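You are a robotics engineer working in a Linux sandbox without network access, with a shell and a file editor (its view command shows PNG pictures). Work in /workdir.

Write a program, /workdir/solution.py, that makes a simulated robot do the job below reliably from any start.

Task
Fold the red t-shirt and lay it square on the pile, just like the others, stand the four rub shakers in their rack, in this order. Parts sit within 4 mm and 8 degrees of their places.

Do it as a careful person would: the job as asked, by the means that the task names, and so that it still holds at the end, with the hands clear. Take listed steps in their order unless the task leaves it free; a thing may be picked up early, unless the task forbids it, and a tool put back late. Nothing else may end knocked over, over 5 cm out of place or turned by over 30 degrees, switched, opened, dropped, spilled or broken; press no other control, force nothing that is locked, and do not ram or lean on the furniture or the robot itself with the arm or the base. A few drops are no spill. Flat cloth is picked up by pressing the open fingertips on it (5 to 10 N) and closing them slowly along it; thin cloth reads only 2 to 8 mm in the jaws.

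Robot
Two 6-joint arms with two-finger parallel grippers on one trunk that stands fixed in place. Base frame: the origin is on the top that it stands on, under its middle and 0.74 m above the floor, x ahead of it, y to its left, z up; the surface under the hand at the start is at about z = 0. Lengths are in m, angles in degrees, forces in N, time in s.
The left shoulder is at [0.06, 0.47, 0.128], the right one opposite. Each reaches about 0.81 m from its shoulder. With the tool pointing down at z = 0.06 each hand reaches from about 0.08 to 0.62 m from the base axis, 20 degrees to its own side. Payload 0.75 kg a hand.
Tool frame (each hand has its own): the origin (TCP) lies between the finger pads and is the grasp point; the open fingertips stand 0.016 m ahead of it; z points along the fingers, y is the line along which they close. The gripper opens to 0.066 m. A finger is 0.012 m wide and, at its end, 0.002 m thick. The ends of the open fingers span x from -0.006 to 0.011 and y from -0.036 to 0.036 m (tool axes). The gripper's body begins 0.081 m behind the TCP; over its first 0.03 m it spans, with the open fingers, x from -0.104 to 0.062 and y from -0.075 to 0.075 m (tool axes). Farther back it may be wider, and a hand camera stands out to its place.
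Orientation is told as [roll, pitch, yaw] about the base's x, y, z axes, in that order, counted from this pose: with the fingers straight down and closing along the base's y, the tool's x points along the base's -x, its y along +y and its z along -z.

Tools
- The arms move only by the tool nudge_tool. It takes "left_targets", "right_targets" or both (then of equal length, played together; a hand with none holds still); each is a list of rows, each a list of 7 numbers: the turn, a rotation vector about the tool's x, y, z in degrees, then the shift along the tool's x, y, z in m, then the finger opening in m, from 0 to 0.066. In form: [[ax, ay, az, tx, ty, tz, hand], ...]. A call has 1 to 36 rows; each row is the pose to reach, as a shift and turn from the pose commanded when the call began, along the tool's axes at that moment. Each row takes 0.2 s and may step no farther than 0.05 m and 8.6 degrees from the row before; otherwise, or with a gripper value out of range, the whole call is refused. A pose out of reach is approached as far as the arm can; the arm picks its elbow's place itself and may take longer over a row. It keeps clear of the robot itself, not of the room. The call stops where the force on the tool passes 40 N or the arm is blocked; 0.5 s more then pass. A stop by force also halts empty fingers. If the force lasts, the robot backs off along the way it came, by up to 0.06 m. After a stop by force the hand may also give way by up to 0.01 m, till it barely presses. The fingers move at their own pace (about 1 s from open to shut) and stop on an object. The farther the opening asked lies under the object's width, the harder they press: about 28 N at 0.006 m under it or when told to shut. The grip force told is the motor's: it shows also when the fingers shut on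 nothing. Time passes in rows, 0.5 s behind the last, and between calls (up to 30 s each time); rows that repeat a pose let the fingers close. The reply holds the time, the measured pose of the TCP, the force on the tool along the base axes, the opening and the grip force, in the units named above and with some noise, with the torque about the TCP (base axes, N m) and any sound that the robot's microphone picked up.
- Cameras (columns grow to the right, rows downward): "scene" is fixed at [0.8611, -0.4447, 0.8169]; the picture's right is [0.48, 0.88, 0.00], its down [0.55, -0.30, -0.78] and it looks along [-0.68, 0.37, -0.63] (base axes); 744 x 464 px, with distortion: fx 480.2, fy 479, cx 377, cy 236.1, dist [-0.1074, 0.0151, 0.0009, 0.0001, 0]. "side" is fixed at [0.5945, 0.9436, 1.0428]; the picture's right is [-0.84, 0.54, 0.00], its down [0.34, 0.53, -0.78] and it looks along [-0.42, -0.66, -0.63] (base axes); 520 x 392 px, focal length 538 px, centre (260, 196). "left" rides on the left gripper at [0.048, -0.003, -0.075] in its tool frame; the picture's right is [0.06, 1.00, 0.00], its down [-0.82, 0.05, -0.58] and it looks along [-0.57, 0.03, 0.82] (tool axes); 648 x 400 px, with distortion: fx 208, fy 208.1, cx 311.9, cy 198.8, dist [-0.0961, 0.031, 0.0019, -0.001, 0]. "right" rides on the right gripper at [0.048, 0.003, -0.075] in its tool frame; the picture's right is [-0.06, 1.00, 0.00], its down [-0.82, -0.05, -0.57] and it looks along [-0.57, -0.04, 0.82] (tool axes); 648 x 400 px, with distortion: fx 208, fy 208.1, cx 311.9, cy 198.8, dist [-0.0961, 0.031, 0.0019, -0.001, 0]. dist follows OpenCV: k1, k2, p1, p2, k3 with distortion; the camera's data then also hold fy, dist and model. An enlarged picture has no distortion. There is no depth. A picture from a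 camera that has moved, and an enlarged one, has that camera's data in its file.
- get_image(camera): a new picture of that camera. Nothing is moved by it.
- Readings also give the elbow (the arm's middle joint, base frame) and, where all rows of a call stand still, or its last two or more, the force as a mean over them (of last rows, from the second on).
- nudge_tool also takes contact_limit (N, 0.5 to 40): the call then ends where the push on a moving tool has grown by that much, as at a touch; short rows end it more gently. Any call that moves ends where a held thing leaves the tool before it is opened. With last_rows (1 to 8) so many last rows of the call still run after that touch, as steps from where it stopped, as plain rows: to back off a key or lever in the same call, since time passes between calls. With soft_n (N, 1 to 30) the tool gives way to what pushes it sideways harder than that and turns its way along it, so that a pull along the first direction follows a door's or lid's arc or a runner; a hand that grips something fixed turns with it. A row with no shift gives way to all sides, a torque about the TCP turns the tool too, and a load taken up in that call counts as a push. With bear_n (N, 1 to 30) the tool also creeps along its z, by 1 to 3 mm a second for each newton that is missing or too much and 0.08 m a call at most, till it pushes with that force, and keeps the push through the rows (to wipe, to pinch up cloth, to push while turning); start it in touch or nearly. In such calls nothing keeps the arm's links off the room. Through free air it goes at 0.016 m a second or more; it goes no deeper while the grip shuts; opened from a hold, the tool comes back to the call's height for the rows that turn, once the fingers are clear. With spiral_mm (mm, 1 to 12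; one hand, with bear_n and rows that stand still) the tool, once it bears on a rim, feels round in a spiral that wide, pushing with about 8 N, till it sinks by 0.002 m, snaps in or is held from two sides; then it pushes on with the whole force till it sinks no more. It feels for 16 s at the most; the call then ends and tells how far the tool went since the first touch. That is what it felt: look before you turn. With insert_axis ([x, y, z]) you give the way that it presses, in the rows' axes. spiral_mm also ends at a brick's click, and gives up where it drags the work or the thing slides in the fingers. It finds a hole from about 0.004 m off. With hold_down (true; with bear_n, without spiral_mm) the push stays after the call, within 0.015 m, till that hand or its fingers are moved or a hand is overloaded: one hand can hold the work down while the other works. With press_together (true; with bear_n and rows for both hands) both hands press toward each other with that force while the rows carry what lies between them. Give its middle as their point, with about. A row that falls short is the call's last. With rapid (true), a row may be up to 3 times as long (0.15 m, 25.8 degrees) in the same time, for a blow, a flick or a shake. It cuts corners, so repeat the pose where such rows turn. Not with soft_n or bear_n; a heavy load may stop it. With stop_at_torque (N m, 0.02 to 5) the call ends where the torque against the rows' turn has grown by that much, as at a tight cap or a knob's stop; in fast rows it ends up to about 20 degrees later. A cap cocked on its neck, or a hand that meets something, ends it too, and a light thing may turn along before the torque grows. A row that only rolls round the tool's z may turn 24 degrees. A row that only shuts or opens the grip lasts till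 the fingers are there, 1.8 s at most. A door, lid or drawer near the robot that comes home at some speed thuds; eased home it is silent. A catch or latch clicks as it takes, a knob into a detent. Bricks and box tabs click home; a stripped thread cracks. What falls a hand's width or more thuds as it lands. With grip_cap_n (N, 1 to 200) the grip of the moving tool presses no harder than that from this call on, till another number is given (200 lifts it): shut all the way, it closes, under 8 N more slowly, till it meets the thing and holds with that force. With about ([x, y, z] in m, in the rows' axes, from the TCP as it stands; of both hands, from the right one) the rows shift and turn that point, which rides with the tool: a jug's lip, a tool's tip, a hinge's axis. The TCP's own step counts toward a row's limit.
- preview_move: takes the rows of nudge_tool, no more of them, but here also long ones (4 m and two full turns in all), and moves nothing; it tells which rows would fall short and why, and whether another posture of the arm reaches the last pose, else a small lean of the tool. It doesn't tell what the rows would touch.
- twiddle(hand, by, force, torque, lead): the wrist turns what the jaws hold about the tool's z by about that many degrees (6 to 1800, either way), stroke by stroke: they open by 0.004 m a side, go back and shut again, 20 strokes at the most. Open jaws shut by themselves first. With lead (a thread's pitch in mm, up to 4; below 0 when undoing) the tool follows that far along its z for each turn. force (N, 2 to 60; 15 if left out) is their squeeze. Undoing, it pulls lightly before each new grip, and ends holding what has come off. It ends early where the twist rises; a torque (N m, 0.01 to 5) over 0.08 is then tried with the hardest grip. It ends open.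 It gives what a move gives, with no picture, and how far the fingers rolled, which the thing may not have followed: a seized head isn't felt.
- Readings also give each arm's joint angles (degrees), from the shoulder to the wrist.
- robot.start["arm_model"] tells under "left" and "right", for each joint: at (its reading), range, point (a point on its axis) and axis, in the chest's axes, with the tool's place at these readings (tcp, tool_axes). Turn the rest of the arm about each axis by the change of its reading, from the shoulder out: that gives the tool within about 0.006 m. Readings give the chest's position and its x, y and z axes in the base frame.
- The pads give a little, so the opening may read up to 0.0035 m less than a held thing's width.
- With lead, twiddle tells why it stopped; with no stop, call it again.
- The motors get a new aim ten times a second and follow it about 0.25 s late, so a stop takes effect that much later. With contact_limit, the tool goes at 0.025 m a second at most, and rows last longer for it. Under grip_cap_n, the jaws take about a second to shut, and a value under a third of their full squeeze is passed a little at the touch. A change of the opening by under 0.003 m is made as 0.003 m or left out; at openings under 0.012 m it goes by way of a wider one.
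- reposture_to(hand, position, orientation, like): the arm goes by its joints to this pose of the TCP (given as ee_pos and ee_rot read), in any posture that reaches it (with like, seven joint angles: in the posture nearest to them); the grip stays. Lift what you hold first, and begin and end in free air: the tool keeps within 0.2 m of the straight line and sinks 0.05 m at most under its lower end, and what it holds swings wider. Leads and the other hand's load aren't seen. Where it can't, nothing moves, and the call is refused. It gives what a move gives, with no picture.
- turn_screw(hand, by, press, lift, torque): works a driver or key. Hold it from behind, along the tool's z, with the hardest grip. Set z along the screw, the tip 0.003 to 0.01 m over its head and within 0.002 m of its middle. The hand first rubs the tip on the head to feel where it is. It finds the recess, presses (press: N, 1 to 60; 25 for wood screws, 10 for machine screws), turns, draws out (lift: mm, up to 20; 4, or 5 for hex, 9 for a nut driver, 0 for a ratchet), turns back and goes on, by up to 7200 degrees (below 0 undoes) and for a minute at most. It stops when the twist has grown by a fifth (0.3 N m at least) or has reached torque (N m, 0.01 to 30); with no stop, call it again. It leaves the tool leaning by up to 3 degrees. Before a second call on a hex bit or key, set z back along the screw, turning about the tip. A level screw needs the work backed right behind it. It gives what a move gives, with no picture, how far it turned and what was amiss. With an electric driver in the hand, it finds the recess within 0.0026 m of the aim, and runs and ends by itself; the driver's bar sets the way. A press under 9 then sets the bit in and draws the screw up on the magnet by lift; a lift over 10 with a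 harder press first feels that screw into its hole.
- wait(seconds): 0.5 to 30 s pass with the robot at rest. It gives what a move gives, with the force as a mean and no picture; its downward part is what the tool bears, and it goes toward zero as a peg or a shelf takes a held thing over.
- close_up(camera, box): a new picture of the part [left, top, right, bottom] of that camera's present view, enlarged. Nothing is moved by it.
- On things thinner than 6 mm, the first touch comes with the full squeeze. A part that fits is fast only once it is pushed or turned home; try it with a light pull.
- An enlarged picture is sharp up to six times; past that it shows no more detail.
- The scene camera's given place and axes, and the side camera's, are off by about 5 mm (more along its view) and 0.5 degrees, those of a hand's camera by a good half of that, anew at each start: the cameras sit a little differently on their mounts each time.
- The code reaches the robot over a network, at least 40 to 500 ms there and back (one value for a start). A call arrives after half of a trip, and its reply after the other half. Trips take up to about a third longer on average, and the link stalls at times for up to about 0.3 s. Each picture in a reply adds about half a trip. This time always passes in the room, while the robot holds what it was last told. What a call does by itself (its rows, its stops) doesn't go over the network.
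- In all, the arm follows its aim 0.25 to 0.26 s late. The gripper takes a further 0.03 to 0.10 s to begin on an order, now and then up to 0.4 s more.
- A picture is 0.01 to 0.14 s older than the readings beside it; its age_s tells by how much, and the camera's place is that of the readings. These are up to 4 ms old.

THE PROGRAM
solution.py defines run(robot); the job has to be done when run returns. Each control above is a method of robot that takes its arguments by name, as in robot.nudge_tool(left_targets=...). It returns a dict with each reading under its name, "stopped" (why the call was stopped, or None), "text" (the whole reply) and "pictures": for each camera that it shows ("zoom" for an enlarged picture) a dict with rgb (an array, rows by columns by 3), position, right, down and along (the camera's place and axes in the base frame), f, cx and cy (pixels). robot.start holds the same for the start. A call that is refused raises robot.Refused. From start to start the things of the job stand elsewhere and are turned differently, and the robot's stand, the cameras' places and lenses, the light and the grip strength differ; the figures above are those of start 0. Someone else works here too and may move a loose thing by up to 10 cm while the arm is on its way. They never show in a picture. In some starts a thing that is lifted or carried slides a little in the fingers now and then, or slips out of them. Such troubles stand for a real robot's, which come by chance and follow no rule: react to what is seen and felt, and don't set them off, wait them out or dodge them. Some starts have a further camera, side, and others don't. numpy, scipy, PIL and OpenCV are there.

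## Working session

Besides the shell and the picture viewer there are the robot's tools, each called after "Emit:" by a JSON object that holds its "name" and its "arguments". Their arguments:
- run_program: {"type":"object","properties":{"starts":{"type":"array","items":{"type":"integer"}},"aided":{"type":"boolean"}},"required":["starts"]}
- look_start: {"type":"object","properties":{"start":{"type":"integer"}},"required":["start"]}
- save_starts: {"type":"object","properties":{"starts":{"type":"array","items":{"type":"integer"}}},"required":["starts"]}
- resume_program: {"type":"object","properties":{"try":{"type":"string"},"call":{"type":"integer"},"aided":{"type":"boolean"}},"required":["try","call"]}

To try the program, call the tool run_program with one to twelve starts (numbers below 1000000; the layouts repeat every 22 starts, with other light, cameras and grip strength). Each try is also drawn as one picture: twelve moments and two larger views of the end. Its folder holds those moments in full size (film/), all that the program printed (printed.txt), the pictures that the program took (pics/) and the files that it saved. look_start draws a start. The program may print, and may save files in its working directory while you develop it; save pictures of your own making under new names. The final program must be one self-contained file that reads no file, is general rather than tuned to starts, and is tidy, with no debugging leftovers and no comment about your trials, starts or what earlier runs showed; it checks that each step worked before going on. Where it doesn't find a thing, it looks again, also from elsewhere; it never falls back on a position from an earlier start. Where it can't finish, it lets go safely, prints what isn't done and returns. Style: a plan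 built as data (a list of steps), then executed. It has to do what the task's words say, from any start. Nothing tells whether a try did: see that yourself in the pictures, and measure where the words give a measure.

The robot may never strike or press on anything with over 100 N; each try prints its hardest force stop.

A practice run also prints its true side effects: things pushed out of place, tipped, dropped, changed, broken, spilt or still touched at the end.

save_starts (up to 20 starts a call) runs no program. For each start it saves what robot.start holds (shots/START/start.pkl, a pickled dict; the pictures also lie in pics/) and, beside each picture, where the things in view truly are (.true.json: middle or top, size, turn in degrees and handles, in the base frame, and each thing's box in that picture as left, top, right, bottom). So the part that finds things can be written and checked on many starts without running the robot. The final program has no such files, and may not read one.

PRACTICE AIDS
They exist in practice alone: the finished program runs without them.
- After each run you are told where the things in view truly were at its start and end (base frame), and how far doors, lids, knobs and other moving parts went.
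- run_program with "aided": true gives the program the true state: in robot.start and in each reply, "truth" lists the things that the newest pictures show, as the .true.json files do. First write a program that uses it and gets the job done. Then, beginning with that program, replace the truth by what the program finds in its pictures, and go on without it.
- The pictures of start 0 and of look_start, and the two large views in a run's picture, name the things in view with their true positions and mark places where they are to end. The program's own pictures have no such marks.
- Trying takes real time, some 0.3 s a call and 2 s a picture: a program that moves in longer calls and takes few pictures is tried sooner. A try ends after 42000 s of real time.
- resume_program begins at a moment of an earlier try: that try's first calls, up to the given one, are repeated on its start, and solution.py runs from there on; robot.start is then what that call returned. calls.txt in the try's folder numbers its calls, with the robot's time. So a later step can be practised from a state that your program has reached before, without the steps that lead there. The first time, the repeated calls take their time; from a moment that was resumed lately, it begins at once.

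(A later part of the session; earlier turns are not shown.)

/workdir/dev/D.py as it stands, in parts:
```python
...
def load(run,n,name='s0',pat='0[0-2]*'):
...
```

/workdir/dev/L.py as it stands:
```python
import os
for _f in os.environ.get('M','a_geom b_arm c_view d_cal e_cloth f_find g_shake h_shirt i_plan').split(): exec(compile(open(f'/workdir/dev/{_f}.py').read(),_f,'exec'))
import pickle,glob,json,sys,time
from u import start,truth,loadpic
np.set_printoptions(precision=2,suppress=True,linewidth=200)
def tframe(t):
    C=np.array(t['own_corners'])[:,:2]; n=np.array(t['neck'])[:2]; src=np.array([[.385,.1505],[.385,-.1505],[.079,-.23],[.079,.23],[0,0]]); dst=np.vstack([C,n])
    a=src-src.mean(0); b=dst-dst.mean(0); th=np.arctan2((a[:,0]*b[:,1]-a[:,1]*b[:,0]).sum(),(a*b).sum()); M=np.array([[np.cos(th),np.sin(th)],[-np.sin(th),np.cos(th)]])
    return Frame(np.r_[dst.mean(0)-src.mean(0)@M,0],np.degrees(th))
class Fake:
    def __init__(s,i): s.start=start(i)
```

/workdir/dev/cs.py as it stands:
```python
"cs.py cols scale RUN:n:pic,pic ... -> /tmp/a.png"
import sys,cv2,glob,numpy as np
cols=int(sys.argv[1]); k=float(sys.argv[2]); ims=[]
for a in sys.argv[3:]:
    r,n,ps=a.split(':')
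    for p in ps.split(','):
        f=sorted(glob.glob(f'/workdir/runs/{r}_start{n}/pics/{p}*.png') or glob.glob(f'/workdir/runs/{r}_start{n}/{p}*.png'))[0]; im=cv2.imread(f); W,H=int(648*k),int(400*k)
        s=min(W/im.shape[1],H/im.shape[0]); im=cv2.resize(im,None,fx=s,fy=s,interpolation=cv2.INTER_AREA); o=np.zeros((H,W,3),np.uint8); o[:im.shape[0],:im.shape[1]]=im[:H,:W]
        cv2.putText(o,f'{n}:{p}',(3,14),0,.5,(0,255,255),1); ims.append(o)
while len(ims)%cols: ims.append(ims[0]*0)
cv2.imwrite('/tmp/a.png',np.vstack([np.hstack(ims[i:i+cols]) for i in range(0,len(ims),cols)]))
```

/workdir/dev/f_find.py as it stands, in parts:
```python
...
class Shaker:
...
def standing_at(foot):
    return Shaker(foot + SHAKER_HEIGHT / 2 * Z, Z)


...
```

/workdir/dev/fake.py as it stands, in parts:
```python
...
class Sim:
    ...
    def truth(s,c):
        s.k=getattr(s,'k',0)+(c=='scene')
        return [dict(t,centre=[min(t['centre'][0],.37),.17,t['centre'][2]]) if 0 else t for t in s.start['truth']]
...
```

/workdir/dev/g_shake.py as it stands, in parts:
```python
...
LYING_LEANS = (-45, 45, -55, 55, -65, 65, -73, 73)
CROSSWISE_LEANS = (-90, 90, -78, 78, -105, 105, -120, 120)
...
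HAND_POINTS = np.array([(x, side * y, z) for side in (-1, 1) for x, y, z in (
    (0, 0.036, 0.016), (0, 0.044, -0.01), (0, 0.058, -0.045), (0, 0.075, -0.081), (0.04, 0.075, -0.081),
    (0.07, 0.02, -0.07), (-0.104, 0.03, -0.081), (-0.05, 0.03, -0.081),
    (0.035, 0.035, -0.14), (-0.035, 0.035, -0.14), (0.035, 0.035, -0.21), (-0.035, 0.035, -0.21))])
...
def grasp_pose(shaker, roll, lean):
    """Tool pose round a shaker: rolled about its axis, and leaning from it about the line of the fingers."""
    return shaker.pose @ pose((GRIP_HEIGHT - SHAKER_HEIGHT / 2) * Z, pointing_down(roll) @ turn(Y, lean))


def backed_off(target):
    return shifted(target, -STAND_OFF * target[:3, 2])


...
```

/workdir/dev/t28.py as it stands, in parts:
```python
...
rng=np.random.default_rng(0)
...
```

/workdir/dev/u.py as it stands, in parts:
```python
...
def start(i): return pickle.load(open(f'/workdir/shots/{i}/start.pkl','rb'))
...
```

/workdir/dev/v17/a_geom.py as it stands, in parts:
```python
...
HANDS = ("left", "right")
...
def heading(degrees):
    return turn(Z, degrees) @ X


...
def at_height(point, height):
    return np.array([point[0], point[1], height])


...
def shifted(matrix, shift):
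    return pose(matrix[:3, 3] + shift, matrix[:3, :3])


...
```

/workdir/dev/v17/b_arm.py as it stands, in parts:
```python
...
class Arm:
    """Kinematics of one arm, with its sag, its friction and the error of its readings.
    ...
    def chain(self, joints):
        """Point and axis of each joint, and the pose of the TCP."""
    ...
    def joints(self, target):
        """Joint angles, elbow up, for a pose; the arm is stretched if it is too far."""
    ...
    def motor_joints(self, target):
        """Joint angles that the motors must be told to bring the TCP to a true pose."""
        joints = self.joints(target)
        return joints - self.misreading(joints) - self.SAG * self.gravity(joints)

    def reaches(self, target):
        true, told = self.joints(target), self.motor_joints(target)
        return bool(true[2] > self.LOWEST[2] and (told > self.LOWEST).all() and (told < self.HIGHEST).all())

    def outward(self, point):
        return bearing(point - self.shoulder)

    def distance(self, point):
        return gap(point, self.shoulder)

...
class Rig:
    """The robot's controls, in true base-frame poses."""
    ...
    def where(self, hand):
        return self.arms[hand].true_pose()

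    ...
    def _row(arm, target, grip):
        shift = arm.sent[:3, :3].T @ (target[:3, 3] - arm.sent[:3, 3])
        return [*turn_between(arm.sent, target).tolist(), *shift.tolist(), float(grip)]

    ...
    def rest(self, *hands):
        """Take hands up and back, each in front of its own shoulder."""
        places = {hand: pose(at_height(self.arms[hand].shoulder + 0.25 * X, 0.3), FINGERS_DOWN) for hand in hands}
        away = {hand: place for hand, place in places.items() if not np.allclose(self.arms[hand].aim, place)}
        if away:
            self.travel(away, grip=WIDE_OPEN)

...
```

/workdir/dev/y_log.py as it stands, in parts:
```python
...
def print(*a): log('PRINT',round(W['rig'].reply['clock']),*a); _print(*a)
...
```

Emit:
{"name": "run_program", "arguments": {"starts": [0,3,4,5,9,19], "aided": true}}

```text
start 0: the program ran to its end; ended at 266 s after 178 calls; force stops 0; side effects: none; picture: runs/019_start0/film.png
truly, at the start (base frame, m): red t-shirt middle [0.305, -0.05, 0.002], its own corners (two of the hem, then the upper outer ends) [[0.505, 0.107, 0.002], [0.515, -0.194, 0.003], [0.212, -0.284, 0.003], [0.196, 0.176, 0.003]], the middle of its top edge [0.125, -0.057, 0.002], 100% lying open; rub shaker middle [0.208, -0.424, 0.046], turned 27.0 degrees; rub shaker middle [0.227, -0.566, 0.046], turned 57.0 degrees; rub shaker middle [0.006, 0.283, 0.046], turned -51.0 degrees; rub shaker middle [0.117, 0.256, 0.046], turned -150.0 degrees; folded red t-shirt middle [0.355, 0.302, 0.051], turned 73.0 degrees; display rack middle [0.36, -0.395, 0.014], turned 90.0 degrees; folded red t-shirt middle [0.363, 0.301, 0.03], turned 74.0 degrees; folded red t-shirt middle [0.359, 0.308, 0.01], turned 71.0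 degrees
truly, at the end (base frame, m): red t-shirt middle [0.305, -0.05, 0.002], its own corners (two of the hem, then the upper outer ends) [[0.505, 0.107, 0.002], [0.515, -0.194, 0.003], [0.212, -0.284, 0.003], [0.196, 0.176, 0.003]], the middle of its top edge [0.125, -0.057, 0.002], 100% lying open; rub shaker middle [0.395, -0.438, 0.058], turned 16.0 degrees; rub shaker middle [0.315, -0.437, 0.058], turned 106.0 degrees; rub shaker middle [0.19, 0.351, 0.046], turned 6.0 degrees; rub shaker middle [0.117, 0.256, 0.046], turned -150.0 degrees; display rack middle [0.357, -0.397, 0.014], turned 89.0 degrees; folded red t-shirt middle [0.355, 0.302, 0.051], turned 73.0 degrees; folded red t-shirt middle [0.363, 0.301, 0.03], turned 74.0 degrees; folded red t-shirt middle [0.359, 0.308, 0.01], turned 71.0 degrees

start 3: the program ran to its end; ended at 329 s after 241 calls; force stops 0; side effects: none; picture: runs/019_start3/film.png
truly, at the start (base frame, m): red t-shirt middle [0.296, -0.059, 0.002], its own corners (two of the hem, then the upper outer ends) [[0.496, 0.098, 0.002], [0.506, -0.203, 0.002], [0.203, -0.293, 0.003], [0.187, 0.167, 0.003]], the middle of its top edge [0.116, -0.066, 0.002], 100% lying open; rub shaker middle [0.199, -0.448, 0.046], turned -53.0 degrees; rub shaker middle [0.131, -0.28, 0.046], turned -46.0 degrees; rub shaker middle [0.215, 0.248, 0.046], turned 139.0 degrees; rub shaker middle [0.15, 0.346, 0.046], turned -175.0 degrees; display rack middle [0.36, -0.395, 0.014], turned 90.0 degrees; folded red t-shirt middle [0.394, 0.285, 0.051], turned 104.0 degrees; folded red t-shirt middle [0.4, 0.283, 0.03], turned 105.0 degrees; folded red t-shirt middle [0.393, 0.287, 0.01], turned 103.0 degrees
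truly, at the end (base frame, m): red t-shirt middle [0.296, -0.059, 0.002], its own corners (two of the hem, then the upper outer ends) [[0.496, 0.098, 0.002], [0.506, -0.203, 0.002], [0.203, -0.293, 0.003], [0.187, 0.167, 0.003]], the middle of its top edge [0.116, -0.066, 0.002], 100% lying open; rub shaker middle [0.398, -0.436, 0.058], turned -58.0 degrees; rub shaker middle [0.317, -0.435, 0.058], turned -110.0 degrees; rub shaker middle [0.229, 0.246, 0.046], turned -145.0 degrees; rub shaker middle [0.15, 0.346, 0.046], turned -175.0 degrees; display rack middle [0.359, -0.395, 0.014], turned 90.0 degrees; folded red t-shirt middle [0.394, 0.285, 0.051], turned 104.0 degrees; folded red t-shirt middle [0.4, 0.283, 0.03], turned 105.0 degrees; folded red t-shirt middle [0.393, 0.287, 0.01], turned 103.0 degrees
a shaker has slid in the fingers; taking it anew
rack: the hand has no hold of its shaker

start 4: the program ran to its end; ended at 1023 s after 666 calls; force stops 0; side effects: none; picture: runs/019_start4/film.png
truly, at the start (base frame, m): red t-shirt middle [0.279, 0.039, 0.002], its own corners (two of the hem, then the upper outer ends) [[0.479, 0.196, 0.002], [0.489, -0.105, 0.002], [0.185, -0.194, 0.003], [0.171, 0.266, 0.003]], the middle of its top edge [0.099, 0.033, 0.002], 100% lying open; rub shaker middle [0.111, -0.325, 0.046], turned 63.0 degrees; rub shaker middle [0.219, -0.252, 0.046], turned -172.0 degrees; rub shaker middle [0.244, 0.577, 0.046], turned -36.0 degrees; rub shaker middle [0.191, 0.43, 0.046], turned -39.0 degrees; folded red t-shirt middle [0.368, 0.386, 0.051], turned 68.0 degrees; display rack middle [0.36, -0.295, 0.014], turned 90.0 degrees; folded red t-shirt middle [0.377, 0.384, 0.03], turned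 69.0 degrees; folded red t-shirt middle [0.373, 0.392, 0.01], turned 67.0 degrees
truly, at the end (base frame, m): red t-shirt middle [0.279, 0.039, 0.002], its own corners (two of the hem, then the upper outer ends) [[0.479, 0.196, 0.002], [0.489, -0.105, 0.002], [0.185, -0.194, 0.003], [0.171, 0.266, 0.003]], the middle of its top edge [0.099, 0.033, 0.002], 100% lying open; rub shaker middle [0.093, -0.321, 0.023], turned 58.0 degrees; rub shaker middle [0.219, -0.252, 0.046], turned -172.0 degrees; rub shaker middle [0.244, 0.577, 0.046], turned -36.0 degrees; rub shaker middle [0.191, 0.43, 0.046], turned -39.0 degrees; folded red t-shirt middle [0.368, 0.386, 0.051], turned 68.0 degrees; folded red t-shirt middle [0.377, 0.384, 0.03], turned 69.0 degrees; folded red t-shirt middle [0.373, 0.392, 0.01], turned 67.0 degrees; display rack middle [0.36, -0.295, 0.014], turned 90.0 degrees
clear: a move was cut short: out of reach
clear: a move was cut short: out of reach
clear: a move was cut short: out of reach
clear: a move was cut short: out of reach
clear: a move was cut short: out of reach
clear: a move was cut short: out of reach
clear: a move was cut short: out of reach
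clear: a move was cut short: out of reach
rack: a move was cut short: out of reach
rack: a move was cut short: out of reach
rack: a move was cut short: out of reach
rack: a move was cut short: out of reach
rack: a move was cut short: out of reach
rack: a move was cut short: out of reach
rack: a move was cut short: out of reach
rack: a move was cut short: out of reach

start 5: the program ran to its end; ended at 1081 s after 647 calls; force stops 0; side effects: none; picture: runs/019_start5/film.png
truly, at the start (base frame, m): red t-shirt middle [0.315, 0.046, 0.002], its own corners (two of the hem, then the upper outer ends) [[0.517, 0.201, 0.002], [0.523, -0.1, 0.002], [0.219, -0.187, 0.003], [0.209, 0.274, 0.003]], the middle of its top edge [0.135, 0.042, 0.002], 100% lying open; rub shaker middle [0.155, -0.193, 0.046], turned 143.0 degrees; rub shaker middle [0.222, -0.395, 0.046], turned -79.0 degrees; rub shaker middle [0.045, 0.29, 0.046], turned -48.0 degrees; rub shaker middle [0.154, 0.329, 0.046], turned 112.0 degrees; display rack middle [0.36, -0.295, 0.014], turned 90.0 degrees; folded red t-shirt middle [0.392, 0.378, 0.051], turned 100.0 degrees; folded red t-shirt middle [0.398, 0.376, 0.03], turned 101.0 degrees; folded red t-shirt middle [0.391, 0.38, 0.01], turned 98.0 degrees
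truly, at the end (base frame, m): red t-shirt middle [0.315, 0.046, 0.002], its own corners (two of the hem, then the upper outer ends) [[0.517, 0.201, 0.002], [0.523, -0.1, 0.002], [0.219, -0.187, 0.003], [0.209, 0.274, 0.003]], the middle of its top edge [0.135, 0.042, 0.002], 100% lying open; rub shaker middle [0.146, -0.225, 0.046], turned 143.0 degrees; rub shaker middle [0.222, -0.395, 0.046], turned -79.0 degrees; rub shaker middle [0.045, 0.29, 0.046], turned -48.0 degrees; rub shaker middle [0.157, 0.342, 0.023], turned 151.0 degrees; folded red t-shirt middle [0.392, 0.378, 0.051], turned 100.0 degrees; folded red t-shirt middle [0.398, 0.376, 0.03], turned 101.0 degrees; folded red t-shirt middle [0.391, 0.38, 0.01], turned 98.0 degrees; display rack middle [0.36, -0.295, 0.014], turned 90.0 degrees
clear: a move was cut short: out of reach
clear: a move was cut short: out of reach
clear: a move was cut short: out of reach
clear: a move was cut short: out of reach
clear: a move was cut short: out of reach
clear: a move was cut short: out of reach
clear: a move was cut short: out of reach
rack: a move was cut short: out of reach
rack: a move was cut short: out of reach
rack: a move was cut short: out of reach
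rack: a move was cut short: out of reach
rack: a move was cut short: out of reach
rack: a move was cut short: out of reach
rack: a move was cut short: out of reach
rack: a move was cut short: out of reach

start 9: the program ran to its end; ended at 469 s after 360 calls; force stops 0; side effects: rub on the floor; picture: runs/019_start9/film.png
truly, at the start (base frame, m): red t-shirt middle [0.287, 0.048, 0.002], its own corners (two of the hem, then the upper outer ends) [[0.484, 0.209, 0.002], [0.5, -0.091, 0.002], [0.199, -0.188, 0.003], [0.174, 0.272, 0.003]], the middle of its top edge [0.107, 0.038, 0.002], 100% lying open; rub shaker middle [0.239, -0.361, 0.046], turned 12.0 degrees; rub shaker middle [0.135, -0.26, 0.046], turned 161.0 degrees; rub shaker middle [0.024, 0.311, 0.046], turned 152.0 degrees; rub shaker middle [0.326, 0.245, 0.046], turned -52.0 degrees; display rack middle [0.36, -0.295, 0.014], turned 90.0 degrees; folded red t-shirt middle [0.394, 0.425, 0.051], turned 91.0 degrees; folded red t-shirt middle [0.399, 0.424, 0.03], turned 92.0 degrees; folded red t-shirt middle [0.393, 0.43, 0.01], turned 89.0 degrees
truly, at the end (base frame, m): red t-shirt middle [0.287, 0.048, 0.002], its own corners (two of the hem, then the upper outer ends) [[0.484, 0.209, 0.002], [0.5, -0.091, 0.002], [0.199, -0.188, 0.003], [0.173, 0.272, 0.003]], the middle of its top edge [0.107, 0.038, 0.002], 100% lying open; rub shaker middle [0.399, -0.333, 0.058], turned 110.0 degrees; rub shaker middle [0.024, 0.311, 0.046], turned 152.0 degrees; rub shaker middle [0.331, 0.226, 0.046], turned -116.0 degrees; folded red t-shirt middle [0.394, 0.425, 0.051], turned 91.0 degrees; folded red t-shirt middle [0.399, 0.424, 0.03], turned 92.0 degrees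; folded red t-shirt middle [0.393, 0.43, 0.01], turned 89.0 degrees; display rack middle [0.359, -0.294, 0.014], turned 90.0 degrees
rack: the rack is not where it was
rack: a shaker is missing
rack: the hand has no hold of its shaker
rack: a shaker is missing
rack: a shaker is missing

start 19: the program ran to its end; ended at 301 s after 239 calls; force stops 0; side effects: none; picture: runs/019_start19/film.png
truly, at the start (base frame, m): red t-shirt middle [0.27, 0.044, 0.002], its own corners (two of the hem, then the upper outer ends) [[0.465, 0.207, 0.002], [0.485, -0.093, 0.002], [0.185, -0.193, 0.003], [0.154, 0.267, 0.003]], the middle of its top edge [0.091, 0.032, 0.002], 100% lying open; rub shaker middle [0.209, -0.367, 0.046], turned 169.0 degrees; rub shaker middle [0.208, -0.271, 0.046], turned 74.0 degrees; rub shaker middle [0.086, 0.314, 0.046], turned -86.0 degrees; rub shaker middle [0.226, 0.466, 0.046], turned 28.0 degrees; display rack middle [0.36, -0.295, 0.014], turned 90.0 degrees; folded red t-shirt middle [0.412, 0.427, 0.051], turned 91.0 degrees; folded red t-shirt middle [0.418, 0.427, 0.03], turned 92.0 degrees; folded red t-shirt middle [0.411, 0.433, 0.01], turned 89.0 degrees
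truly, at the end (base frame, m): red t-shirt middle [0.27, 0.044, 0.002], its own corners (two of the hem, then the upper outer ends) [[0.465, 0.207, 0.002], [0.485, -0.093, 0.002], [0.185, -0.193, 0.003], [0.154, 0.267, 0.003]], the middle of its top edge [0.091, 0.032, 0.002], 100% lying open; rub shaker middle [0.315, -0.334, 0.058], turned 74.0 degrees; rub shaker middle [0.395, -0.335, 0.058], turned 40.0 degrees; rub shaker middle [0.086, 0.314, 0.046], turned -86.0 degrees; rub shaker middle [0.226, 0.466, 0.046], turned 28.0 degrees; folded red t-shirt middle [0.412, 0.427, 0.051], turned 91.0 degrees; folded red t-shirt middle [0.418, 0.427, 0.03], turned 92.0 degrees; folded red t-shirt middle [0.411, 0.433, 0.01], turned 89.0 degrees; display rack middle [0.357, -0.294, 0.014], turned 90.0 degrees
rack: a shaker is not where it was
rack: the hand has no hold of its shaker
rack: a shaker is not where it was
```

```bash
cd /workdir; for n in 4 5; do head -16 runs/019_start$n/log.txt | cut -c1-220; echo; done; cut -c1-220 runs/019_start9/log.txt
```

```text
4 None
{'top': [(0, -100)], 'drop': (0, 0.012)}
 cal [102, 35, 2.4] [0.993 0.999]
== find shirt True 22
 rack [367, -289, 0.5] []
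 survey [372, 388, -18.0] [367, -289, 0.5] [[244, 582, 46], [226, -246, 46], [190, 432, 46], [106, -324, 46]] []
== survey True 41
  stop None ['right hand out of reach, approached as far as the arm can'] [[110, -322, 77]]
 rack [367, -289, 0.7] []
 survey [372, 388, -18.0] [367, -289, 0.7] [[244, 582, 46], [226, -246, 46], [190, 438, 46], [94, -318, 23, -30]] []
 TRUE knocked [([93, -321, 23], 90), ([219, -252, 46], 0), ([244, 577, 46], 0), ([191, 430, 46], 0)]
  stop None ['right hand out of reach, approached as far as the arm can'] [[152, -353, 100]]
PRINT 110 clear: a move was cut short: out of reach
 rack [367, -289, 0.6] []
 survey [372, 388, -18.0] [367, -289, 0.6] [[244, 582, 46], [226, -246, 46], [190, 432, 46], [94, -318, 23, -30]] []
  stop None ['right hand out of reach, approached as far as the arm can'] [[151, -352, 100]]

5 None
{'top': [(3, 60)], 'drop': (1, 0.0)}
 cal [133, 41, 1.2] [1.    0.999]
== find shirt True 26
 rack [357, -294, -0.2] []
 survey [396, 372, 3.0] [357, -294, -0.2] [[154, 330, 46], [154, -192, 46], [226, -390, 46], [46, 300, 46]] []
== survey True 50
 rack [358, -295, -0.1] []
 survey [396, 372, 3.0] [358, -295, -0.1] [[154, -192, 46], [220, -396, 46], [46, 294, 46], [154, 336, 23, 60]] []
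 TRUE knocked [([155, -193, 46], 0), ([222, -395, 46], 0), ([45, 290, 46], 0), ([157, 342, 23], 90)]
 aim right [155, -194, 45] [71.  0.] -> [145, -225, 46] [71.  0.] 128
  stop stopped in row 7 (right hand): the force on the tool changed by as much as was asked; the commanded pose now l [] [[146, -224, 67]]
  stop None ['left hand out of reach, approached as far as the arm can'] [[184, 393, 94]]
PRINT 153 clear: a move was cut short: out of reach
 rack [357, -294, -0.1] []
 survey [396, 372, 3.0] [357, -294, -0.1] [[148, -222, 46], [220, -390, 46], [46, 294, 46], [154, 342, 23, 60]] []

9 None
{'top': [(2, 90)], 'rack': (0, 0.06, 50)}
 cal [101, 35, 3.7] [0.973 0.999]
== find shirt True 20
 rack [355, -293, 0.3] []
 survey [388, 428, 3.0] [355, -293, 0.3] [[232, -354, 46], [136, -258, 46], [316, 240, 46], [16, 312, 46]] []
== survey True 37
 rack [355, -293, 0.4] []
 survey [388, 428, 3.0] [355, -293, 0.4] [[238, -360, 46], [136, -258, 46], [16, 312, 46], [304, 252, 23, 105]] []
 TRUE knocked [([239, -361, 46], 0), ([135, -260, 46], 0), ([24, 311, 46], 0), ([318, 256, 23], 90)]
 aim left [307, 252, 23] [180 120] -> [320, 225, 23] [180 120] 101
  stop stopped in row 2 (left hand): the force on the tool changed by as much as was asked; the commanded pose now li [] [[344, 232, 22]]
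 aim left [324, 227, 23] [  0 -73] -> [320, 225, 46] [ 57. -73.] 134
  stop stopped in row 27 (left hand): the force on the tool changed by as much as was asked; the commanded pose now l [] [[320, 224, 67]]
== clear True 157
 TRUE cleared [([239, -361, 46], 0), ([135, -260, 46], 0), ([24, 311, 46], 0), ([331, 226, 46], 0)]
 rack [355, -293, 0.4] []
 FAKE rack
 aim right [237, -361, 45] [32.  0.] -> [434, -287, 63] [26.  0.] 168
 insert True [0, -1, -4]
PRINT 188 rack: the rack is not where it was
 rack [355, -293, 0.8] []
 survey [388, 428, 3.0] [355, -293, 0.8] [[322, 228, 46], [136, -258, 46], [16, 312, 46]] []
 rack [355, -293, 0.8] []
PRINT 232 rack: a shaker is missing
 rack [355, -293, 0.7] []
 survey [388, 428, 3.0] [355, -293, 0.7] [[322, 228, 46], [130, -258, 46], [16, 312, 46], [508, -288, 23, 15]] []
 rack [355, -293, 0.8] []
 aim right [506, -290, 24] [  0 -78] -> [445, -450, 23] [  0 -78] 279
  stop stopped in row 2 (right hand): the force on the tool changed by as much as was asked; the commanded pose now l [] [[456, -433, 24]]
 rack [355, -293, 0.8] []
 aim right [439, -449, 21] [  0 -55] -> [445, -450, 46] [ 63. -55.] 314
  stop stopped in row 27 (right hand): the force on the tool changed by as much as was asked; the commanded pose now  [] [[446, -449, 65]]
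 rack [355, -293, 0.8] []
 aim right [133, -262, 45] [72.  0.] -> [395, -332, 63] [22.  0.] 349
 insert True [0, 0, -4]
 rack [355, -293, 0.9] [0]
 aim right [444, -455, 45] [2. 0.] -> [315, -333, 63] [28.  0.] 374
  stop stopped in row 8 (right hand): the held thing left the tool; the commanded pose is now the measured one [] [[413, -410, 169]]
PRINT 381 rack: the hand has no hold of its shaker
 rack [355, -292, 1.0] [0]
 survey [388, 428, 3.0] [355, -292, 1.0] [[322, 228, 46], [16, 312, 46]] [0]
 rack [355, -292, 1.1] [0]
PRINT 424 rack: a shaker is missing
 rack [355, -292, 1.0] [0]
 survey [388, 428, 3.0] [355, -292, 1.0] [[322, 228, 46], [16, 312, 46]] [0]
 rack [355, -292, 1.1] [0]
PRINT 466 rack: a shaker is missing
== rack False 466
 TRUE end [([399, -333, 58], 0), ([24, 311, 46], 0), ([331, 226, 46], 0)]
```

```bash
cd /workdir; for n in 0 3 19; do grep -v "^ rack\|^ cal\|^== find" runs/019_start$n/log.txt | cut -c1-170; echo; done
```

```text
0 None
{'top': [(0, 40), (3, 200)]}
 survey [364, 292, -21.0] [347, -399, -0.9] [[130, 252, 46], [16, 276, 46], [226, -564, 46], [208, -426, 46]] []
== survey True 42
 survey [364, 292, -21.0] [347, -399, -0.9] [[118, 258, 46], [196, -432, 46], [-2, 276, 23, -165], [208, -552, 23, 30]] []
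 TRUE knocked [([208, -424, 46], 0), ([231, -553, 23], 90), ([-7, 275, 23], 90), ([117, 256, 46], 0)]
 aim left [-5, 279, 20] [  0 -55] -> [195, 350, 46] [-102.  -55.] 143
  stop stopped in row 25 (left hand): the force on the tool changed by as much as was asked (hand on the robot's body [] [[195, 350, 77]]
 aim right [218, -553, 24] [  0 -65] -> [220, -575, 46] [ 47. -65.] 179
  stop stopped in row 27 (right hand): the force on the tool changed by as much as was asked; the commanded pose now  [] [[220, -575, 66]]
== clear True 203
 TRUE cleared [([208, -424, 46], 0), ([232, -576, 46], 0), ([190, 351, 46], 0), ([117, 256, 46], 0)]
 aim right [198, -425, 47] [16. 24.] -> [387, -440, 63] [ 5. 24.] 213
 insert True [-1, 0, -4]
 aim right [218, -578, 47] [-34.   0.] -> [306, -439, 64] [7. 0.] 239
 insert True [-1, 1, -3]
== rack True 263
 TRUE end [([395, -438, 58], 0), ([315, -437, 58], 0), ([190, 351, 46], 0), ([117, 256, 46], 0)]

3 None
{'top': [(1, 120), (2, -30)]}
 survey [396, 284, 12.0] [353, -393, -0.3] [[214, 246, 46], [136, -282, 46], [154, 342, 46], [202, -450, 46]] []
== survey True 40
 survey [396, 284, 12.0] [353, -393, -0.3] [[190, -444, 46], [154, 342, 46], [112, -276, 23, 120], [220, 240, 23, -60]] []
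 TRUE knocked [([199, -448, 46], 0), ([121, -274, 23], 90), ([223, 239, 23], 90), ([150, 346, 46], 0)]
 aim right [117, -273, 22] [  0 -55] -> [120, -275, 46] [133. -55.] 125
 aim left [221, 240, 24] [  0 -73] -> [220, 250, 46] [ 26. -73.] 158
  stop stopped in row 27 (left hand): the force on the tool changed by as much as was asked; the commanded pose now l [] [[221, 249, 67]]
== clear True 182
 TRUE cleared [([199, -448, 46], 0), ([125, -279, 46], 0), ([229, 246, 46], 0), ([150, 346, 46], 0)]
 aim right [195, -446, 46] [11. 24.] -> [393, -433, 63] [ 6. 24.] 193
 insert True [0, 0, -4]
 aim right [120, -277, 46] [72.  0.] -> [311, -433, 64] [8. 0.] 220
PRINT 230 a shaker has slid in the fingers; taking it anew
  stop stopped in row 10 (right hand): the force on the tool changed by as much as was asked; the commanded pose now  [] [[194, -350, 71]]
 aim right [195, -350, 46] [42.  0.] -> [312, -433, 64] [8. 0.] 246
  stop stopped in row 6 (right hand): the held thing left the tool; the commanded pose is now the measured one [] [[256, -377, 141]]
PRINT 253 rack: the hand has no hold of its shaker
 survey [396, 284, 12.0] [352, -393, -0.5] [[226, 246, 46], [202, -360, 46], [142, 348, 46]] [0]
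 aim right [207, -356, 46] [38.  0.] -> [312, -433, 64] [8. 0.] 304
 insert True [0, 0, -3]
== rack True 326
 TRUE end [([398, -436, 58], 0), ([317, -435, 58], 0), ([229, 246, 46], 0), ([150, 346, 46], 0)]

19 None
{'drop': (0, 0.03), 'moved': 0.05}
 survey [412, 420, 3.0] [355, -293, -0.2] [[202, -270, 46], [226, 456, 46], [202, -372, 46], [82, 306, 46]] []
== survey True 39
== clear True 39
 TRUE cleared [([209, -367, 46], 0), ([208, -271, 46], 0), ([86, 314, 46], 0), ([226, 466, 46], 0)]
 FAKE shakers
PRINT 49 rack: a shaker is not where it was
 survey [412, 420, 3.0] [355, -293, -0.2] [[202, -270, 46], [208, -372, 46], [226, 456, 46], [82, 306, 46]] []
 aim right [206, -365, 46] [34.  0.] -> [395, -333, 63] [22.  0.] 98
 DROPPED
PRINT 108 rack: the hand has no hold of its shaker
 survey [412, 420, 3.0] [354, -292, -0.1] [[202, -270, 46], [82, 306, 46], [226, 462, 46], [328, -270, 48, 135]] []
PRINT 161 rack: a shaker is not where it was
 survey [412, 420, 3.0] [354, -292, -0.1] [[202, -270, 46], [226, 462, 46], [82, 306, 46], [334, -264, 48, 135]] []
 aim right [334, -271, 49] [  0 -45] -> [345, -125, 46] [ 70. -45.] 218
  stop stopped in row 27 (right hand): the force on the tool changed by as much as was asked; the commanded pose now  [] [[347, -124, 67]]
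 aim right [206, -270, 46] [55.  0.] -> [394, -332, 63] [22.  0.] 254
 insert True [1, 0, -3]
 aim right [336, -135, 45] [51.  0.] -> [313, -332, 63] [29.  0.] 278
 insert True [1, 0, -5]
== rack True 298
 TRUE end [([315, -334, 58], 0), ([395, -335, 58], 0), ([86, 314, 46], 0), ([226, 466, 46], 0)]
```

```bash
cd /workdir/dev; grep -n "get_image" ../runs/019_start9/calls.txt | awk '$2>166 && $2<186' ; ls ../runs/019_start9/pics | grep png | sed -n 48,66p | tr '\n' ' '; grep -i -A3 "reach" ../runs/019_start4/printed.txt | head -5; python3 - <<'E'
from L import *
for n,h,S in ((4,'right',Shaker(np.array([.094,-.318,.023]),heading(-30))),(5,'left',Shaker(np.array([.154,.342,.023]),heading(60))),(0,'left',Shaker(np.array([-.005,.279,.023]),heading(-165))),(3,'right',Shaker(np.array([.117,-.273,.023]),heading(120))),(3,'left',Shaker(np.array([.221,.24,.023]),heading(-60)))):
    v=pickle.load(open(f'/workdir/runs/019_start{n}/arms.pkl','rb'))['arms'][h]; a=Arm.__new__(Arm); a.__dict__.update(v)
    for roll in (0,180):
        for lean in LYING_LEANS:
            T=grasp_pose(S,roll,lean)
            if T[2,2]<0 and a.reaches(T) and a.reaches(backed_off(T)): print(n,roll,lean,(backed_off(T)[:3,3]*1000).round(),np.degrees(a.motor_joints(backed_off(T))).round(),np.degrees(a.motor_joints(T)).round())
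    if n==0: print('set',np.degrees(a.motor_joints(grasp_pose(standing_at(np.array([.195,.35,0])),-102,-55))).round())
print(start(0)['arm_model']['left']['range'],a.upper,a.fore,a.hand)
E
```

```text
121:121 168.3 s get_image
124:124 172.2 s get_image
126:126 174.9 s get_image
128:128 176.9 s get_image
129:129 177.0 s get_image
086_left.png 087_right.png 088_scene.png 089_side.png 091_right.png 093_right.png 094_scene.png 098_left.png 101_left.png 114_left.png 118_left.png 121_left.png 133_left.png 134_scene.png 136_right.png 138_right.png 142_right.png 145_right.png 148_right.png clear: a move was cut short: out of reach
clear: a move was cut short: out of reach
clear: a move was cut short: out of reach
clear: a move was cut short: out of reach
clear: a move was cut short: out of reach
4 0 -45 [ 151. -351.   69.] [ 12. -87. 135.  29.  82.  27.] [ 21. -81. 143.  38.  67.  24.]
4 0 -55 [ 144. -347.   76.] [ 19. -97. 137.  27.  79.  37.] [ 28. -90. 145.  35.  62.  34.]
4 0 -65 [ 135. -342.   82.] [  29. -106.  138.   23.   75.   50.] [ 38. -97. 146.  29.  56.  49.]
4 0 -73 [ 128. -338.   85.] [  40. -112.  138.   17.   72.   64.] [  47. -101.  147.   22.   53.   63.]
4 180 45 [ 151. -351.   69.] [  12.  -87.  135.   29.   82. -153.] [  21.  -81.  143.   38.   67. -156.]
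4 180 55 [ 144. -347.   76.] [  19.  -97.  137.   27.   79. -143.] [  28.  -90.  145.   35.   62. -146.]
4 180 65 [ 135. -342.   82.] [  29. -106.  138.   23.   75. -130.] [  38.  -97.  146.   29.   56. -131.]
4 180 73 [ 128. -338.   85.] [  40. -112.  138.   17.   72. -116.] [  47. -101.  147.   22.   53. -117.]
5 0 -45 [187. 399.  69.] [ 16. -90. 138. -33.  78. -30.] [  5. -83. 146. -44.  63. -26.]
5 0 -55 [183. 392.  76.] [   8. -100.  139.  -31.   75.  -41.] [ -3. -92. 147. -40.  58. -38.]
5 0 -65 [178. 383.  82.] [  -4. -109.  140.  -26.   71.  -56.] [-13. -99. 148. -33.  52. -54.]
5 0 -73 [174. 376.  85.] [ -16. -113.  139.  -20.   68.  -71.] [ -23. -103.  148.  -25.   49.  -69.]
5 180 45 [187. 399.  69.] [ 16. -90. 138. -34.  79. 150.] [  5. -83. 146. -44.  63. 154.]
5 180 55 [183. 392.  76.] [   8. -100.  139.  -31.   75.  139.] [ -3. -92. 147. -40.  58. 142.]
5 180 65 [178. 383.  82.] [  -4. -109.  140.  -26.   71.  124.] [-13. -99. 148. -34.  52. 126.]
5 180 73 [174. 376.  85.] [ -16. -113.  139.  -20.   68.  109.] [ -23. -103.  148.  -25.   49.  111.]
0 0 -45 [-69. 262.  69.] [-135.  -65.  104.   17.   93.   18.] [-132.  -64.  115.   19.   81.   16.]
0 0 -55 [-60. 264.  76.] [-133.  -73.  109.   14.   86.   21.] [-129.  -70.  119.   17.   73.   19.]
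0 0 -65 [-51. 267.  82.] [-129.  -81.  114.   12.   79.   26.] [-125.  -77.  124.   14.   66.   24.]
0 0 -73 [-43. 269.  85.] [-125.  -88.  119.    8.   74.   31.] [-122.  -82.  127.   10.   59.   30.]
0 180 45 [-69. 262.  69.] [-135.  -65.  104.   17.   93. -162.] [-132.  -64.  115.   20.   81. -164.]
0 180 55 [-60. 264.  76.] [-133.  -73.  109.   15.   86. -159.] [-129.  -70.  119.   17.   73. -161.]
0 180 65 [-51. 267.  82.] [-129.  -81.  114.   12.   79. -154.] [-125.  -77.  124.   14.   66. -156.]
0 180 73 [-43. 269.  85.] [-125.  -88.  119.    8.   74. -149.] [-122.  -82.  127.   11.   59. -150.]
set [ 15. -88. 145. -54.  75. 146.]
3 0 -45 [  84. -216.   69.] [ 98. -62. 100. -20.  93. -18.] [ 95. -62. 112. -22.  81. -17.]
3 0 -55 [  88. -223.   76.] [ 96. -70. 106. -18.  85. -21.] [ 93. -68. 116. -20.  73. -19.]
3 0 -65 [  93. -232.   82.] [ 93. -79. 111. -16.  78. -24.] [ 90. -75. 121. -18.  64. -23.]
3 0 -73 [  97. -239.   85.] [ 90. -85. 116. -13.  72. -28.] [ 88. -80. 125. -15.  58. -27.]
3 180 45 [  84. -216.   69.] [ 98. -62. 100. -20.  93. 162.] [ 95. -62. 112. -22.  81. 163.]
3 180 55 [  88. -223.   76.] [ 96. -70. 106. -18.  85. 159.] [ 93. -68. 116. -20.  73. 161.]
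3 180 65 [  93. -232.   82.] [ 93. -79. 112. -16.  78. 156.] [ 90. -75. 121. -18.  64. 157.]
3 180 73 [  97. -239.   85.] [ 90. -85. 116. -13.  72. 152.] [ 88. -80. 125. -15.  58. 153.]
3 0 -45 [254. 183.  69.] [-57. -45.  70.   1. 108.   6.] [-56. -48.  86.   2.  95.   5.]
3 0 -55 [250. 190.  76.] [-56. -54.  79.   1.  98.   6.] [-56. -54.  92.   1.  85.   6.]
3 0 -65 [245. 199.  82.] [-56. -62.  88.   1.  87.   6.] [-56. -61.  99.   1.  75.   6.]
3 0 -73 [241. 206.  85.] [-56. -69.  95.   0.  79.   6.] [-56. -66. 104.   1.  66.   6.]
[[-175.0, 175.0], [-104.0, 70.0], [0.0, 0.0], [2.0, 178.0], [-175.0, 175.0], [-105.0, 126.0], [-175.0, 175.0]] 0.305938768383479 0.29992667437225384 0.1997553253357717
```

```bash
cd /workdir/dev; python3 - <<'E'
from L import *
def rep(n,h,T):
    v=pickle.load(open(f'/workdir/runs/019_start{n}/arms.pkl','rb'))['arms'][h]; a=Arm.__new__(Arm); a.__dict__.update(v)
    P=HAND_POINTS@T[:3,:3].T+T[:3,3]; r=np.linalg.norm((P-a.shoulder)[:,:2],axis=1); i=np.argsort(r)[:4]
    print(n,[(HAND_POINTS[k].tolist(),int(r[k]*1000),int(P[k,2]*1000)) for k in i],'shoulder in tool',((a.shoulder*[1,1,0]+[0,0,.05]-T[:3,3])@T[:3,:3]*1000).round())
for lean in (-45,-55): rep(4,'right',shifted(backed_off(grasp_pose(Shaker(np.array([.094,-.318,.023]),heading(-30)),0,lean)),.03*Z))
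for lean in (-45,-55): rep(5,'left',shifted(backed_off(grasp_pose(Shaker(np.array([.154,.342,.023]),heading(60)),0,lean)),.025*Z))
rep(0,'left',shifted(grasp_pose(standing_at(np.array([.195,.35,0])),-102,-55),.011*Z))
E
ls ../runs/019_start4/film; python3 cs.py 2 0.9 019:9:145,148 019:4:film/0[23] 019:5:film/0[23]
```

```text
4 [([0.04, -0.075, -0.081], 88, 184), ([0.0, -0.058, -0.045], 104, 130), ([0.0, -0.075, -0.081], 106, 156), ([0.0, -0.044, -0.01], 107, 106)] shoulder in tool [ -21. -148.   49.]
4 [([0.04, -0.075, -0.081], 77, 195), ([0.0, -0.075, -0.081], 93, 172), ([0.0, -0.058, -0.045], 97, 143), ([0.0, -0.044, -0.01], 105, 114)] shoulder in tool [ -23. -148.   52.]
5 [([0.04, 0.075, -0.081], 76, 179), ([0.0, 0.075, -0.081], 92, 151), ([0.0, 0.058, -0.045], 93, 125), ([0.0, 0.044, -0.01], 101, 101)] shoulder in tool [-30. 145.  33.]
5 [([0.04, 0.075, -0.081], 70, 190), ([0.0, 0.075, -0.081], 80, 167), ([0.0, 0.058, -0.045], 89, 138), ([0.0, 0.044, -0.01], 101, 109)] shoulder in tool [-35. 145.  38.]
0 [([0.04, -0.075, -0.081], 81, 90), ([0.0, -0.075, -0.081], 85, 123), ([0.0, -0.058, -0.045], 112, 102), ([-0.035, -0.035, -0.14], 122, 185)] shoulder in tool [  73. -157.  -58.]
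00_0s.png
01_46s.png
02_93s.png
03_181s.png
04_258s.png
05_371s.png
06_513s.png
07_579s.png
08_692s.png
09_827s.png
10_946s.png
11_1023s.png
```

View /tmp/a.png

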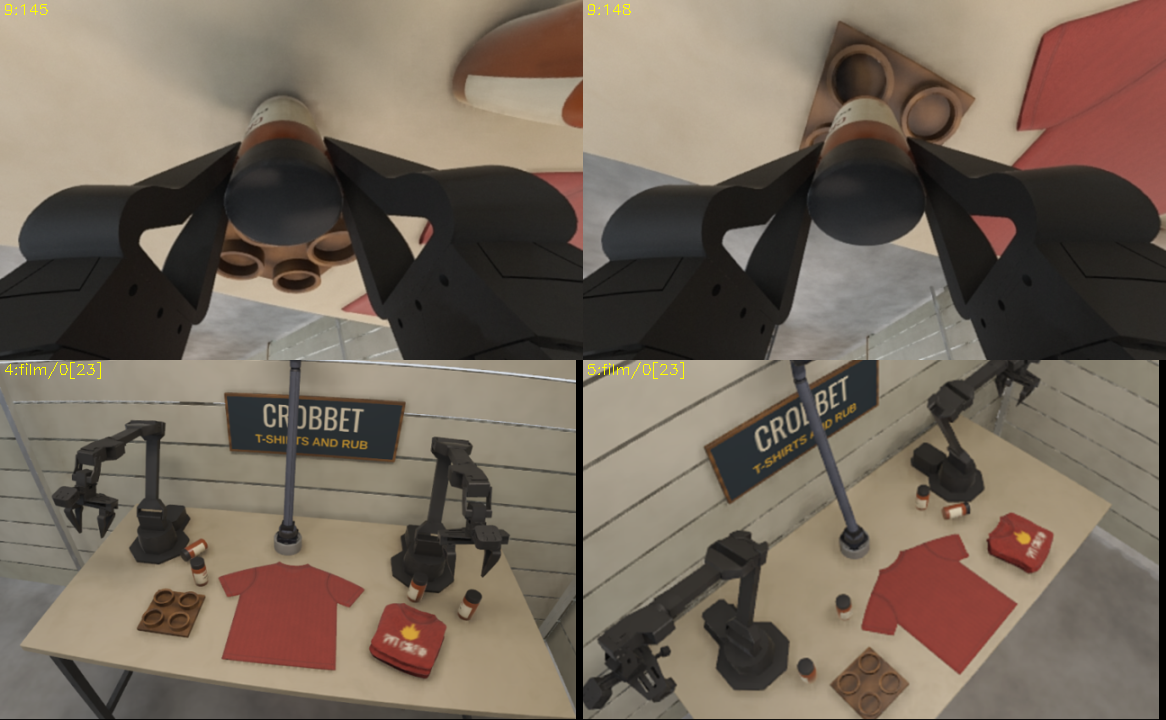

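```bash
cd /workdir/dev; cat > x11.py <<'E'

import pickle
def run(robot):
    rig=Rig(robot); rng=np.random.default_rng(1); out=[]
    rig.rest(*HANDS)
    while len(out)<700:
        hand=HANDS[len(out)%2]; arm=rig.arms[hand]; p=at_height(arm.shoulder,0)+rng.uniform(.125,.23)*heading(rng.uniform(-110,110))
        if rng.random()<.5: T=grasp_pose(standing_at(p),rng.uniform(-180,180),rng.choice([0,12,-12,24,-24,45,-45,-55,55,65,-65]))
        else: T=grasp_pose(Shaker(p+.023*Z,heading(rng.uniform(-180,180))),rng.choice([0,180])+rng.choice([0,0,10,-10,20,-20]),rng.choice(LYING_LEANS+CROSSWISE_LEANS))
        if T[2,2]>0 or not arm.reaches(T) or abs(arm.joints(T)[5])>2.6: continue
        P=HAND_POINTS@T[:3,:3].T+T[:3,3]; r=np.linalg.norm((P-arm.shoulder)[:,:2],axis=1)
        if not .06<r.min()<.125 or P[:,2].min()<-.007: continue
        up=shifted(T,.03*heading(arm.outward(p))+.04*Z)
        path=[arm.chain(j)[2] for j in np.linspace(arm.joints(arm.read),arm.joints(shifted(up,.08*Z+.03*heading(arm.outward(p)))),5)[1:]]+[up,T]
        try: rep=robot.preview_move(**{hand+'_targets':[Rig._row(arm,q,.066) for q in path]})
        except robot.Refused as e: rep={'text':'REFUSED '+str(e)}
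        out.append((hand,T,{k:v for k,v in rep.items() if k!='pictures'}))
    pickle.dump(out,open('prev.pkl','wb'))
E
./mkf x11.py
```

```text
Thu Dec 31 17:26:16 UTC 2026
```

Emit:
{"name": "run_program", "arguments": {"starts": [4], "aided": true}}

```text
start 4: the program ran to its end; ended at 106 s after 701 calls; force stops 0; side effects: none; picture: runs/020_start4/film.png
truly, at the start (base frame, m): red t-shirt middle [0.279, 0.039, 0.002], its own corners (two of the hem, then the upper outer ends) [[0.479, 0.196, 0.002], [0.489, -0.105, 0.002], [0.185, -0.194, 0.003], [0.171, 0.266, 0.003]], the middle of its top edge [0.099, 0.033, 0.002], 100% lying open; rub shaker middle [0.111, -0.325, 0.046], turned 63.0 degrees; rub shaker middle [0.219, -0.252, 0.046], turned -172.0 degrees; rub shaker middle [0.244, 0.577, 0.046], turned -36.0 degrees; rub shaker middle [0.191, 0.43, 0.046], turned -39.0 degrees; folded red t-shirt middle [0.368, 0.386, 0.051], turned 68.0 degrees; display rack middle [0.36, -0.295, 0.014], turned 90.0 degrees; folded red t-shirt middle [0.377, 0.384, 0.03], turned 69.0 degrees; folded red t-shirt middle [0.373, 0.392, 0.01], turned 67.0 degrees
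truly, at the end (base frame, m): red t-shirt middle [0.279, 0.039, 0.002], its own corners (two of the hem, then the upper outer ends) [[0.479, 0.196, 0.002], [0.489, -0.105, 0.002], [0.185, -0.194, 0.003], [0.171, 0.266, 0.003]], the middle of its top edge [0.099, 0.033, 0.002], 100% lying open; rub shaker middle [0.111, -0.325, 0.046], turned 63.0 degrees; rub shaker middle [0.219, -0.252, 0.046], turned -172.0 degrees; rub shaker middle [0.244, 0.577, 0.046], turned -36.0 degrees; rub shaker middle [0.191, 0.43, 0.046], turned -39.0 degrees; folded red t-shirt middle [0.368, 0.386, 0.051], turned 68.0 degrees; folded red t-shirt middle [0.377, 0.384, 0.03], turned 69.0 degrees; folded red t-shirt middle [0.373, 0.392, 0.01], turned 67.0 degrees; display rack middle [0.36, -0.295, 0.014], turned 90.0 degrees
```

```bash
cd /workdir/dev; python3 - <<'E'
from L import *
import re,collections
O=pickle.load(open('/workdir/runs/020_start4/prev.pkl','rb'))
c=collections.Counter(re.sub(r'[-\d.]+','#',o[2]['text'])[:260] for o in O)
for k,v in c.most_common(8): print(v,repr(k))
print(O[0][2].keys())
E
```

```text
354 'every row is in reach'
97 "left hand would fall short: row # (row #: the arm would meet the robot's body; short by # m and # degrees; no clear posture reaches the last pose from here; it does with the tool turned by [#, #, #] degrees about the base axes)"
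78 "right hand would fall short: row # (row #: the arm would meet the robot's body; short by # m and # degrees; no clear posture reaches the last pose from here; it does with the tool turned by [#, #, #] degrees about the base axes)"
55 "left hand would fall short: row # (row #: the arm would meet the robot's body; short by # m and # degrees; no clear posture reaches the last pose from here)"
44 "right hand would fall short: row # (row #: the arm would meet the robot's body; short by # m and # degrees; no clear posture reaches the last pose from here)"
18 'right hand would fall short: row #, #, # (row #: joint # at its end (# is at the shoulder); short by # m and # degrees; another posture of the arm reaches the last pose)'
16 'left hand would fall short: row #, #, # (row #: joint # at its end (# is at the shoulder); short by # m and # degrees; no clear posture reaches the last pose from here; it does with the tool turned by [#, #, #] degrees about the base axes)'
12 'right hand would fall short: row #, #, # (row #: joint # at its end (# is at the shoulder); short by # m and # degrees; no clear posture reaches the last pose from here; it does with the tool turned by [#, #, #] degrees about the base axes)'
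dict_keys(['stopped', 'text', 'every row is in reach', 'truth'])
```

```bash
cd /workdir/dev; cat > t30.py <<'E'
from L import *
import re
O=pickle.load(open('/workdir/runs/020_start4/prev.pkl','rb')); st=start(4); arms={h:Arm(st['arm_model'][h],np.array(st['chest position'])) for h in HANDS}
D=[(arms[h],T,'every row' in r['text']) for h,T,r in O if 'joint' not in r['text']]
ok=np.array([d[2] for d in D]); PP=np.array([HAND_POINTS@T[:3,:3].T+T[:3,3]-at_height(a.shoulder,0) for a,T,_ in D]); r=np.linalg.norm(PP[...,:2],axis=2)
m=r.min(1)
for lo in np.arange(.06,.125,.005):
    s=(m>=lo)&(m<lo+.005); print(round(lo,3),s.sum(),ok[s].mean().round(2))
for k in np.where((~ok)&(m>.1))[0][:14]:
    j=r[k].argmin(); print(HAND_POINTS[j],(PP[k,j]*1000).round(),int(m[k]*1000),np.degrees(D[k][0].joints(D[k][1])).round())
# better model: per-point-class radius
cls=np.arange(len(HAND_POINTS))%12; j=r.argmin(1)
for c in range(12):
    s=cls[j]==c
    if s.sum(): print(HAND_POINTS[c],s.sum(),'blocked r 50/90/100',np.percentile(m[s&~ok],[50,90,100])*1000 if (s&~ok).any() else None,'ok r 0/10',np.percentile(m[s&ok],[0,10])*1000 if (s&ok).any() else None)
print('shaker distances',np.sort([min(a.distance(np.array(t['centre'])) for a in (Arm(start(i)['arm_model'][h],np.array(start(i)['chest position'])) for h in HANDS)) for i in range(40) for t in truth(i) if t['name']=='rub shaker'])[:14]*1000)
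E
python3 -W ignore t30.py
```

```text
0.06 37 0.19
0.065 42 0.12
0.07 36 0.25
0.075 52 0.23
0.08 42 0.24
0.085 47 0.49
0.09 44 0.45
0.095 50 0.66
0.1 65 0.62
0.105 54 0.85
0.11 53 0.83
0.115 58 0.9
0.12 54 0.98
[ 0.   -0.04  0.02] [ -11. -111.   59.] 111 [-111.  -63.  120.   18.   97.   11.]
[ 0.04 -0.07 -0.08] [ 41.  92. 152.] 100 [ 60. -83. 132.  26.  81.  25.]
[ 0.04 -0.07 -0.08] [ 25.  98. 156.] 101 [ 88. -95. 133.  12.  74.  24.]
[ 0.   -0.04  0.02] [110. -36.  57.] 115 [-34. -70. 122.  17.  91.  13.]
[0.   0.04 0.02] [ 19. -99.  59.] 100 [-37. -68. 129. -27.  91. -14.]
[ 0.   -0.07 -0.08] [105.   6. 140.] 105 [ -7. -99. 136. -18.  71. 143.]
[ 0.   -0.07 -0.08] [ 95. -42. 100.] 104 [-69. -78. 145.  62.  75.  22.]
[ 0.04 -0.07 -0.08] [ 93.  53. 125.] 107 [ 24. -86. 133.  -6.  62.  79.]
[ 0.04  0.07 -0.08] [ 55. -86. 136.] 102 [-39. -71. 133. -39.  86. -19.]
[0.   0.04 0.02] [ 93. -75.  57.] 119 [-49. -69. 120.  -4.  94.  -3.]
[ 0.04 -0.07 -0.08] [ 84.  59. 136.] 103 [ 12. -71. 134.  42.  85.  20.]
[-0.04 -0.04 -0.14] [ 80. -62.  93.] 101 [-56. -84. 154.  72.  70.  21.]
[ 0.04 -0.07 -0.08] [ -43. -105.   78.] 113 [-109.  -72.  134.   30.   72.   -8.]
[ 0.   -0.04  0.02] [70. 85. 59.] 110 [ 50. -62. 118.  10.  98.   6.]
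[ 0.   -0.04  0.02] 40 blocked r 50/90/100 [103.71 114.17 119.55] ok r 0/10 [106.51 111.91]
[ 0.   -0.04 -0.01] 2 blocked r 50/90/100 [109.7  111.8  112.32] ok r 0/10 None
[ 0.   -0.07 -0.08] 166 blocked r 50/90/100 [ 80.46 101.47 120.35] ok r 0/10 [81.33 93.96]
[ 0.04 -0.07 -0.08] 225 blocked r 50/90/100 [ 79.7  100.53 116.76] ok r 0/10 [70.05 87.62]
[ 0.07 -0.02 -0.07] 82 blocked r 50/90/100 [81.92 90.15 98.28] ok r 0/10 [61.19 74.09]
[-0.1  -0.03 -0.08] 33 blocked r 50/90/100 [ 75.19  84.23 102.01] ok r 0/10 [60.11 63.  ]
[-0.04 -0.04 -0.14] 4 blocked r 50/90/100 [ 78.34  96.51 101.28] ok r 0/10 None
[ 0.04 -0.04 -0.21] 55 blocked r 50/90/100 [74.09 86.99 97.84] ok r 0/10 [61.91 71.57]
[-0.04 -0.04 -0.21] 27 blocked r 50/90/100 [ 74.75  96.96 104.72] ok r 0/10 [70.47 80.97]
shaker distances [135.13 135.23 136.97 137.15 138.5  138.52 139.61 139.96 140.11 140.71 140.75 142.55 142.9  143.08]
```

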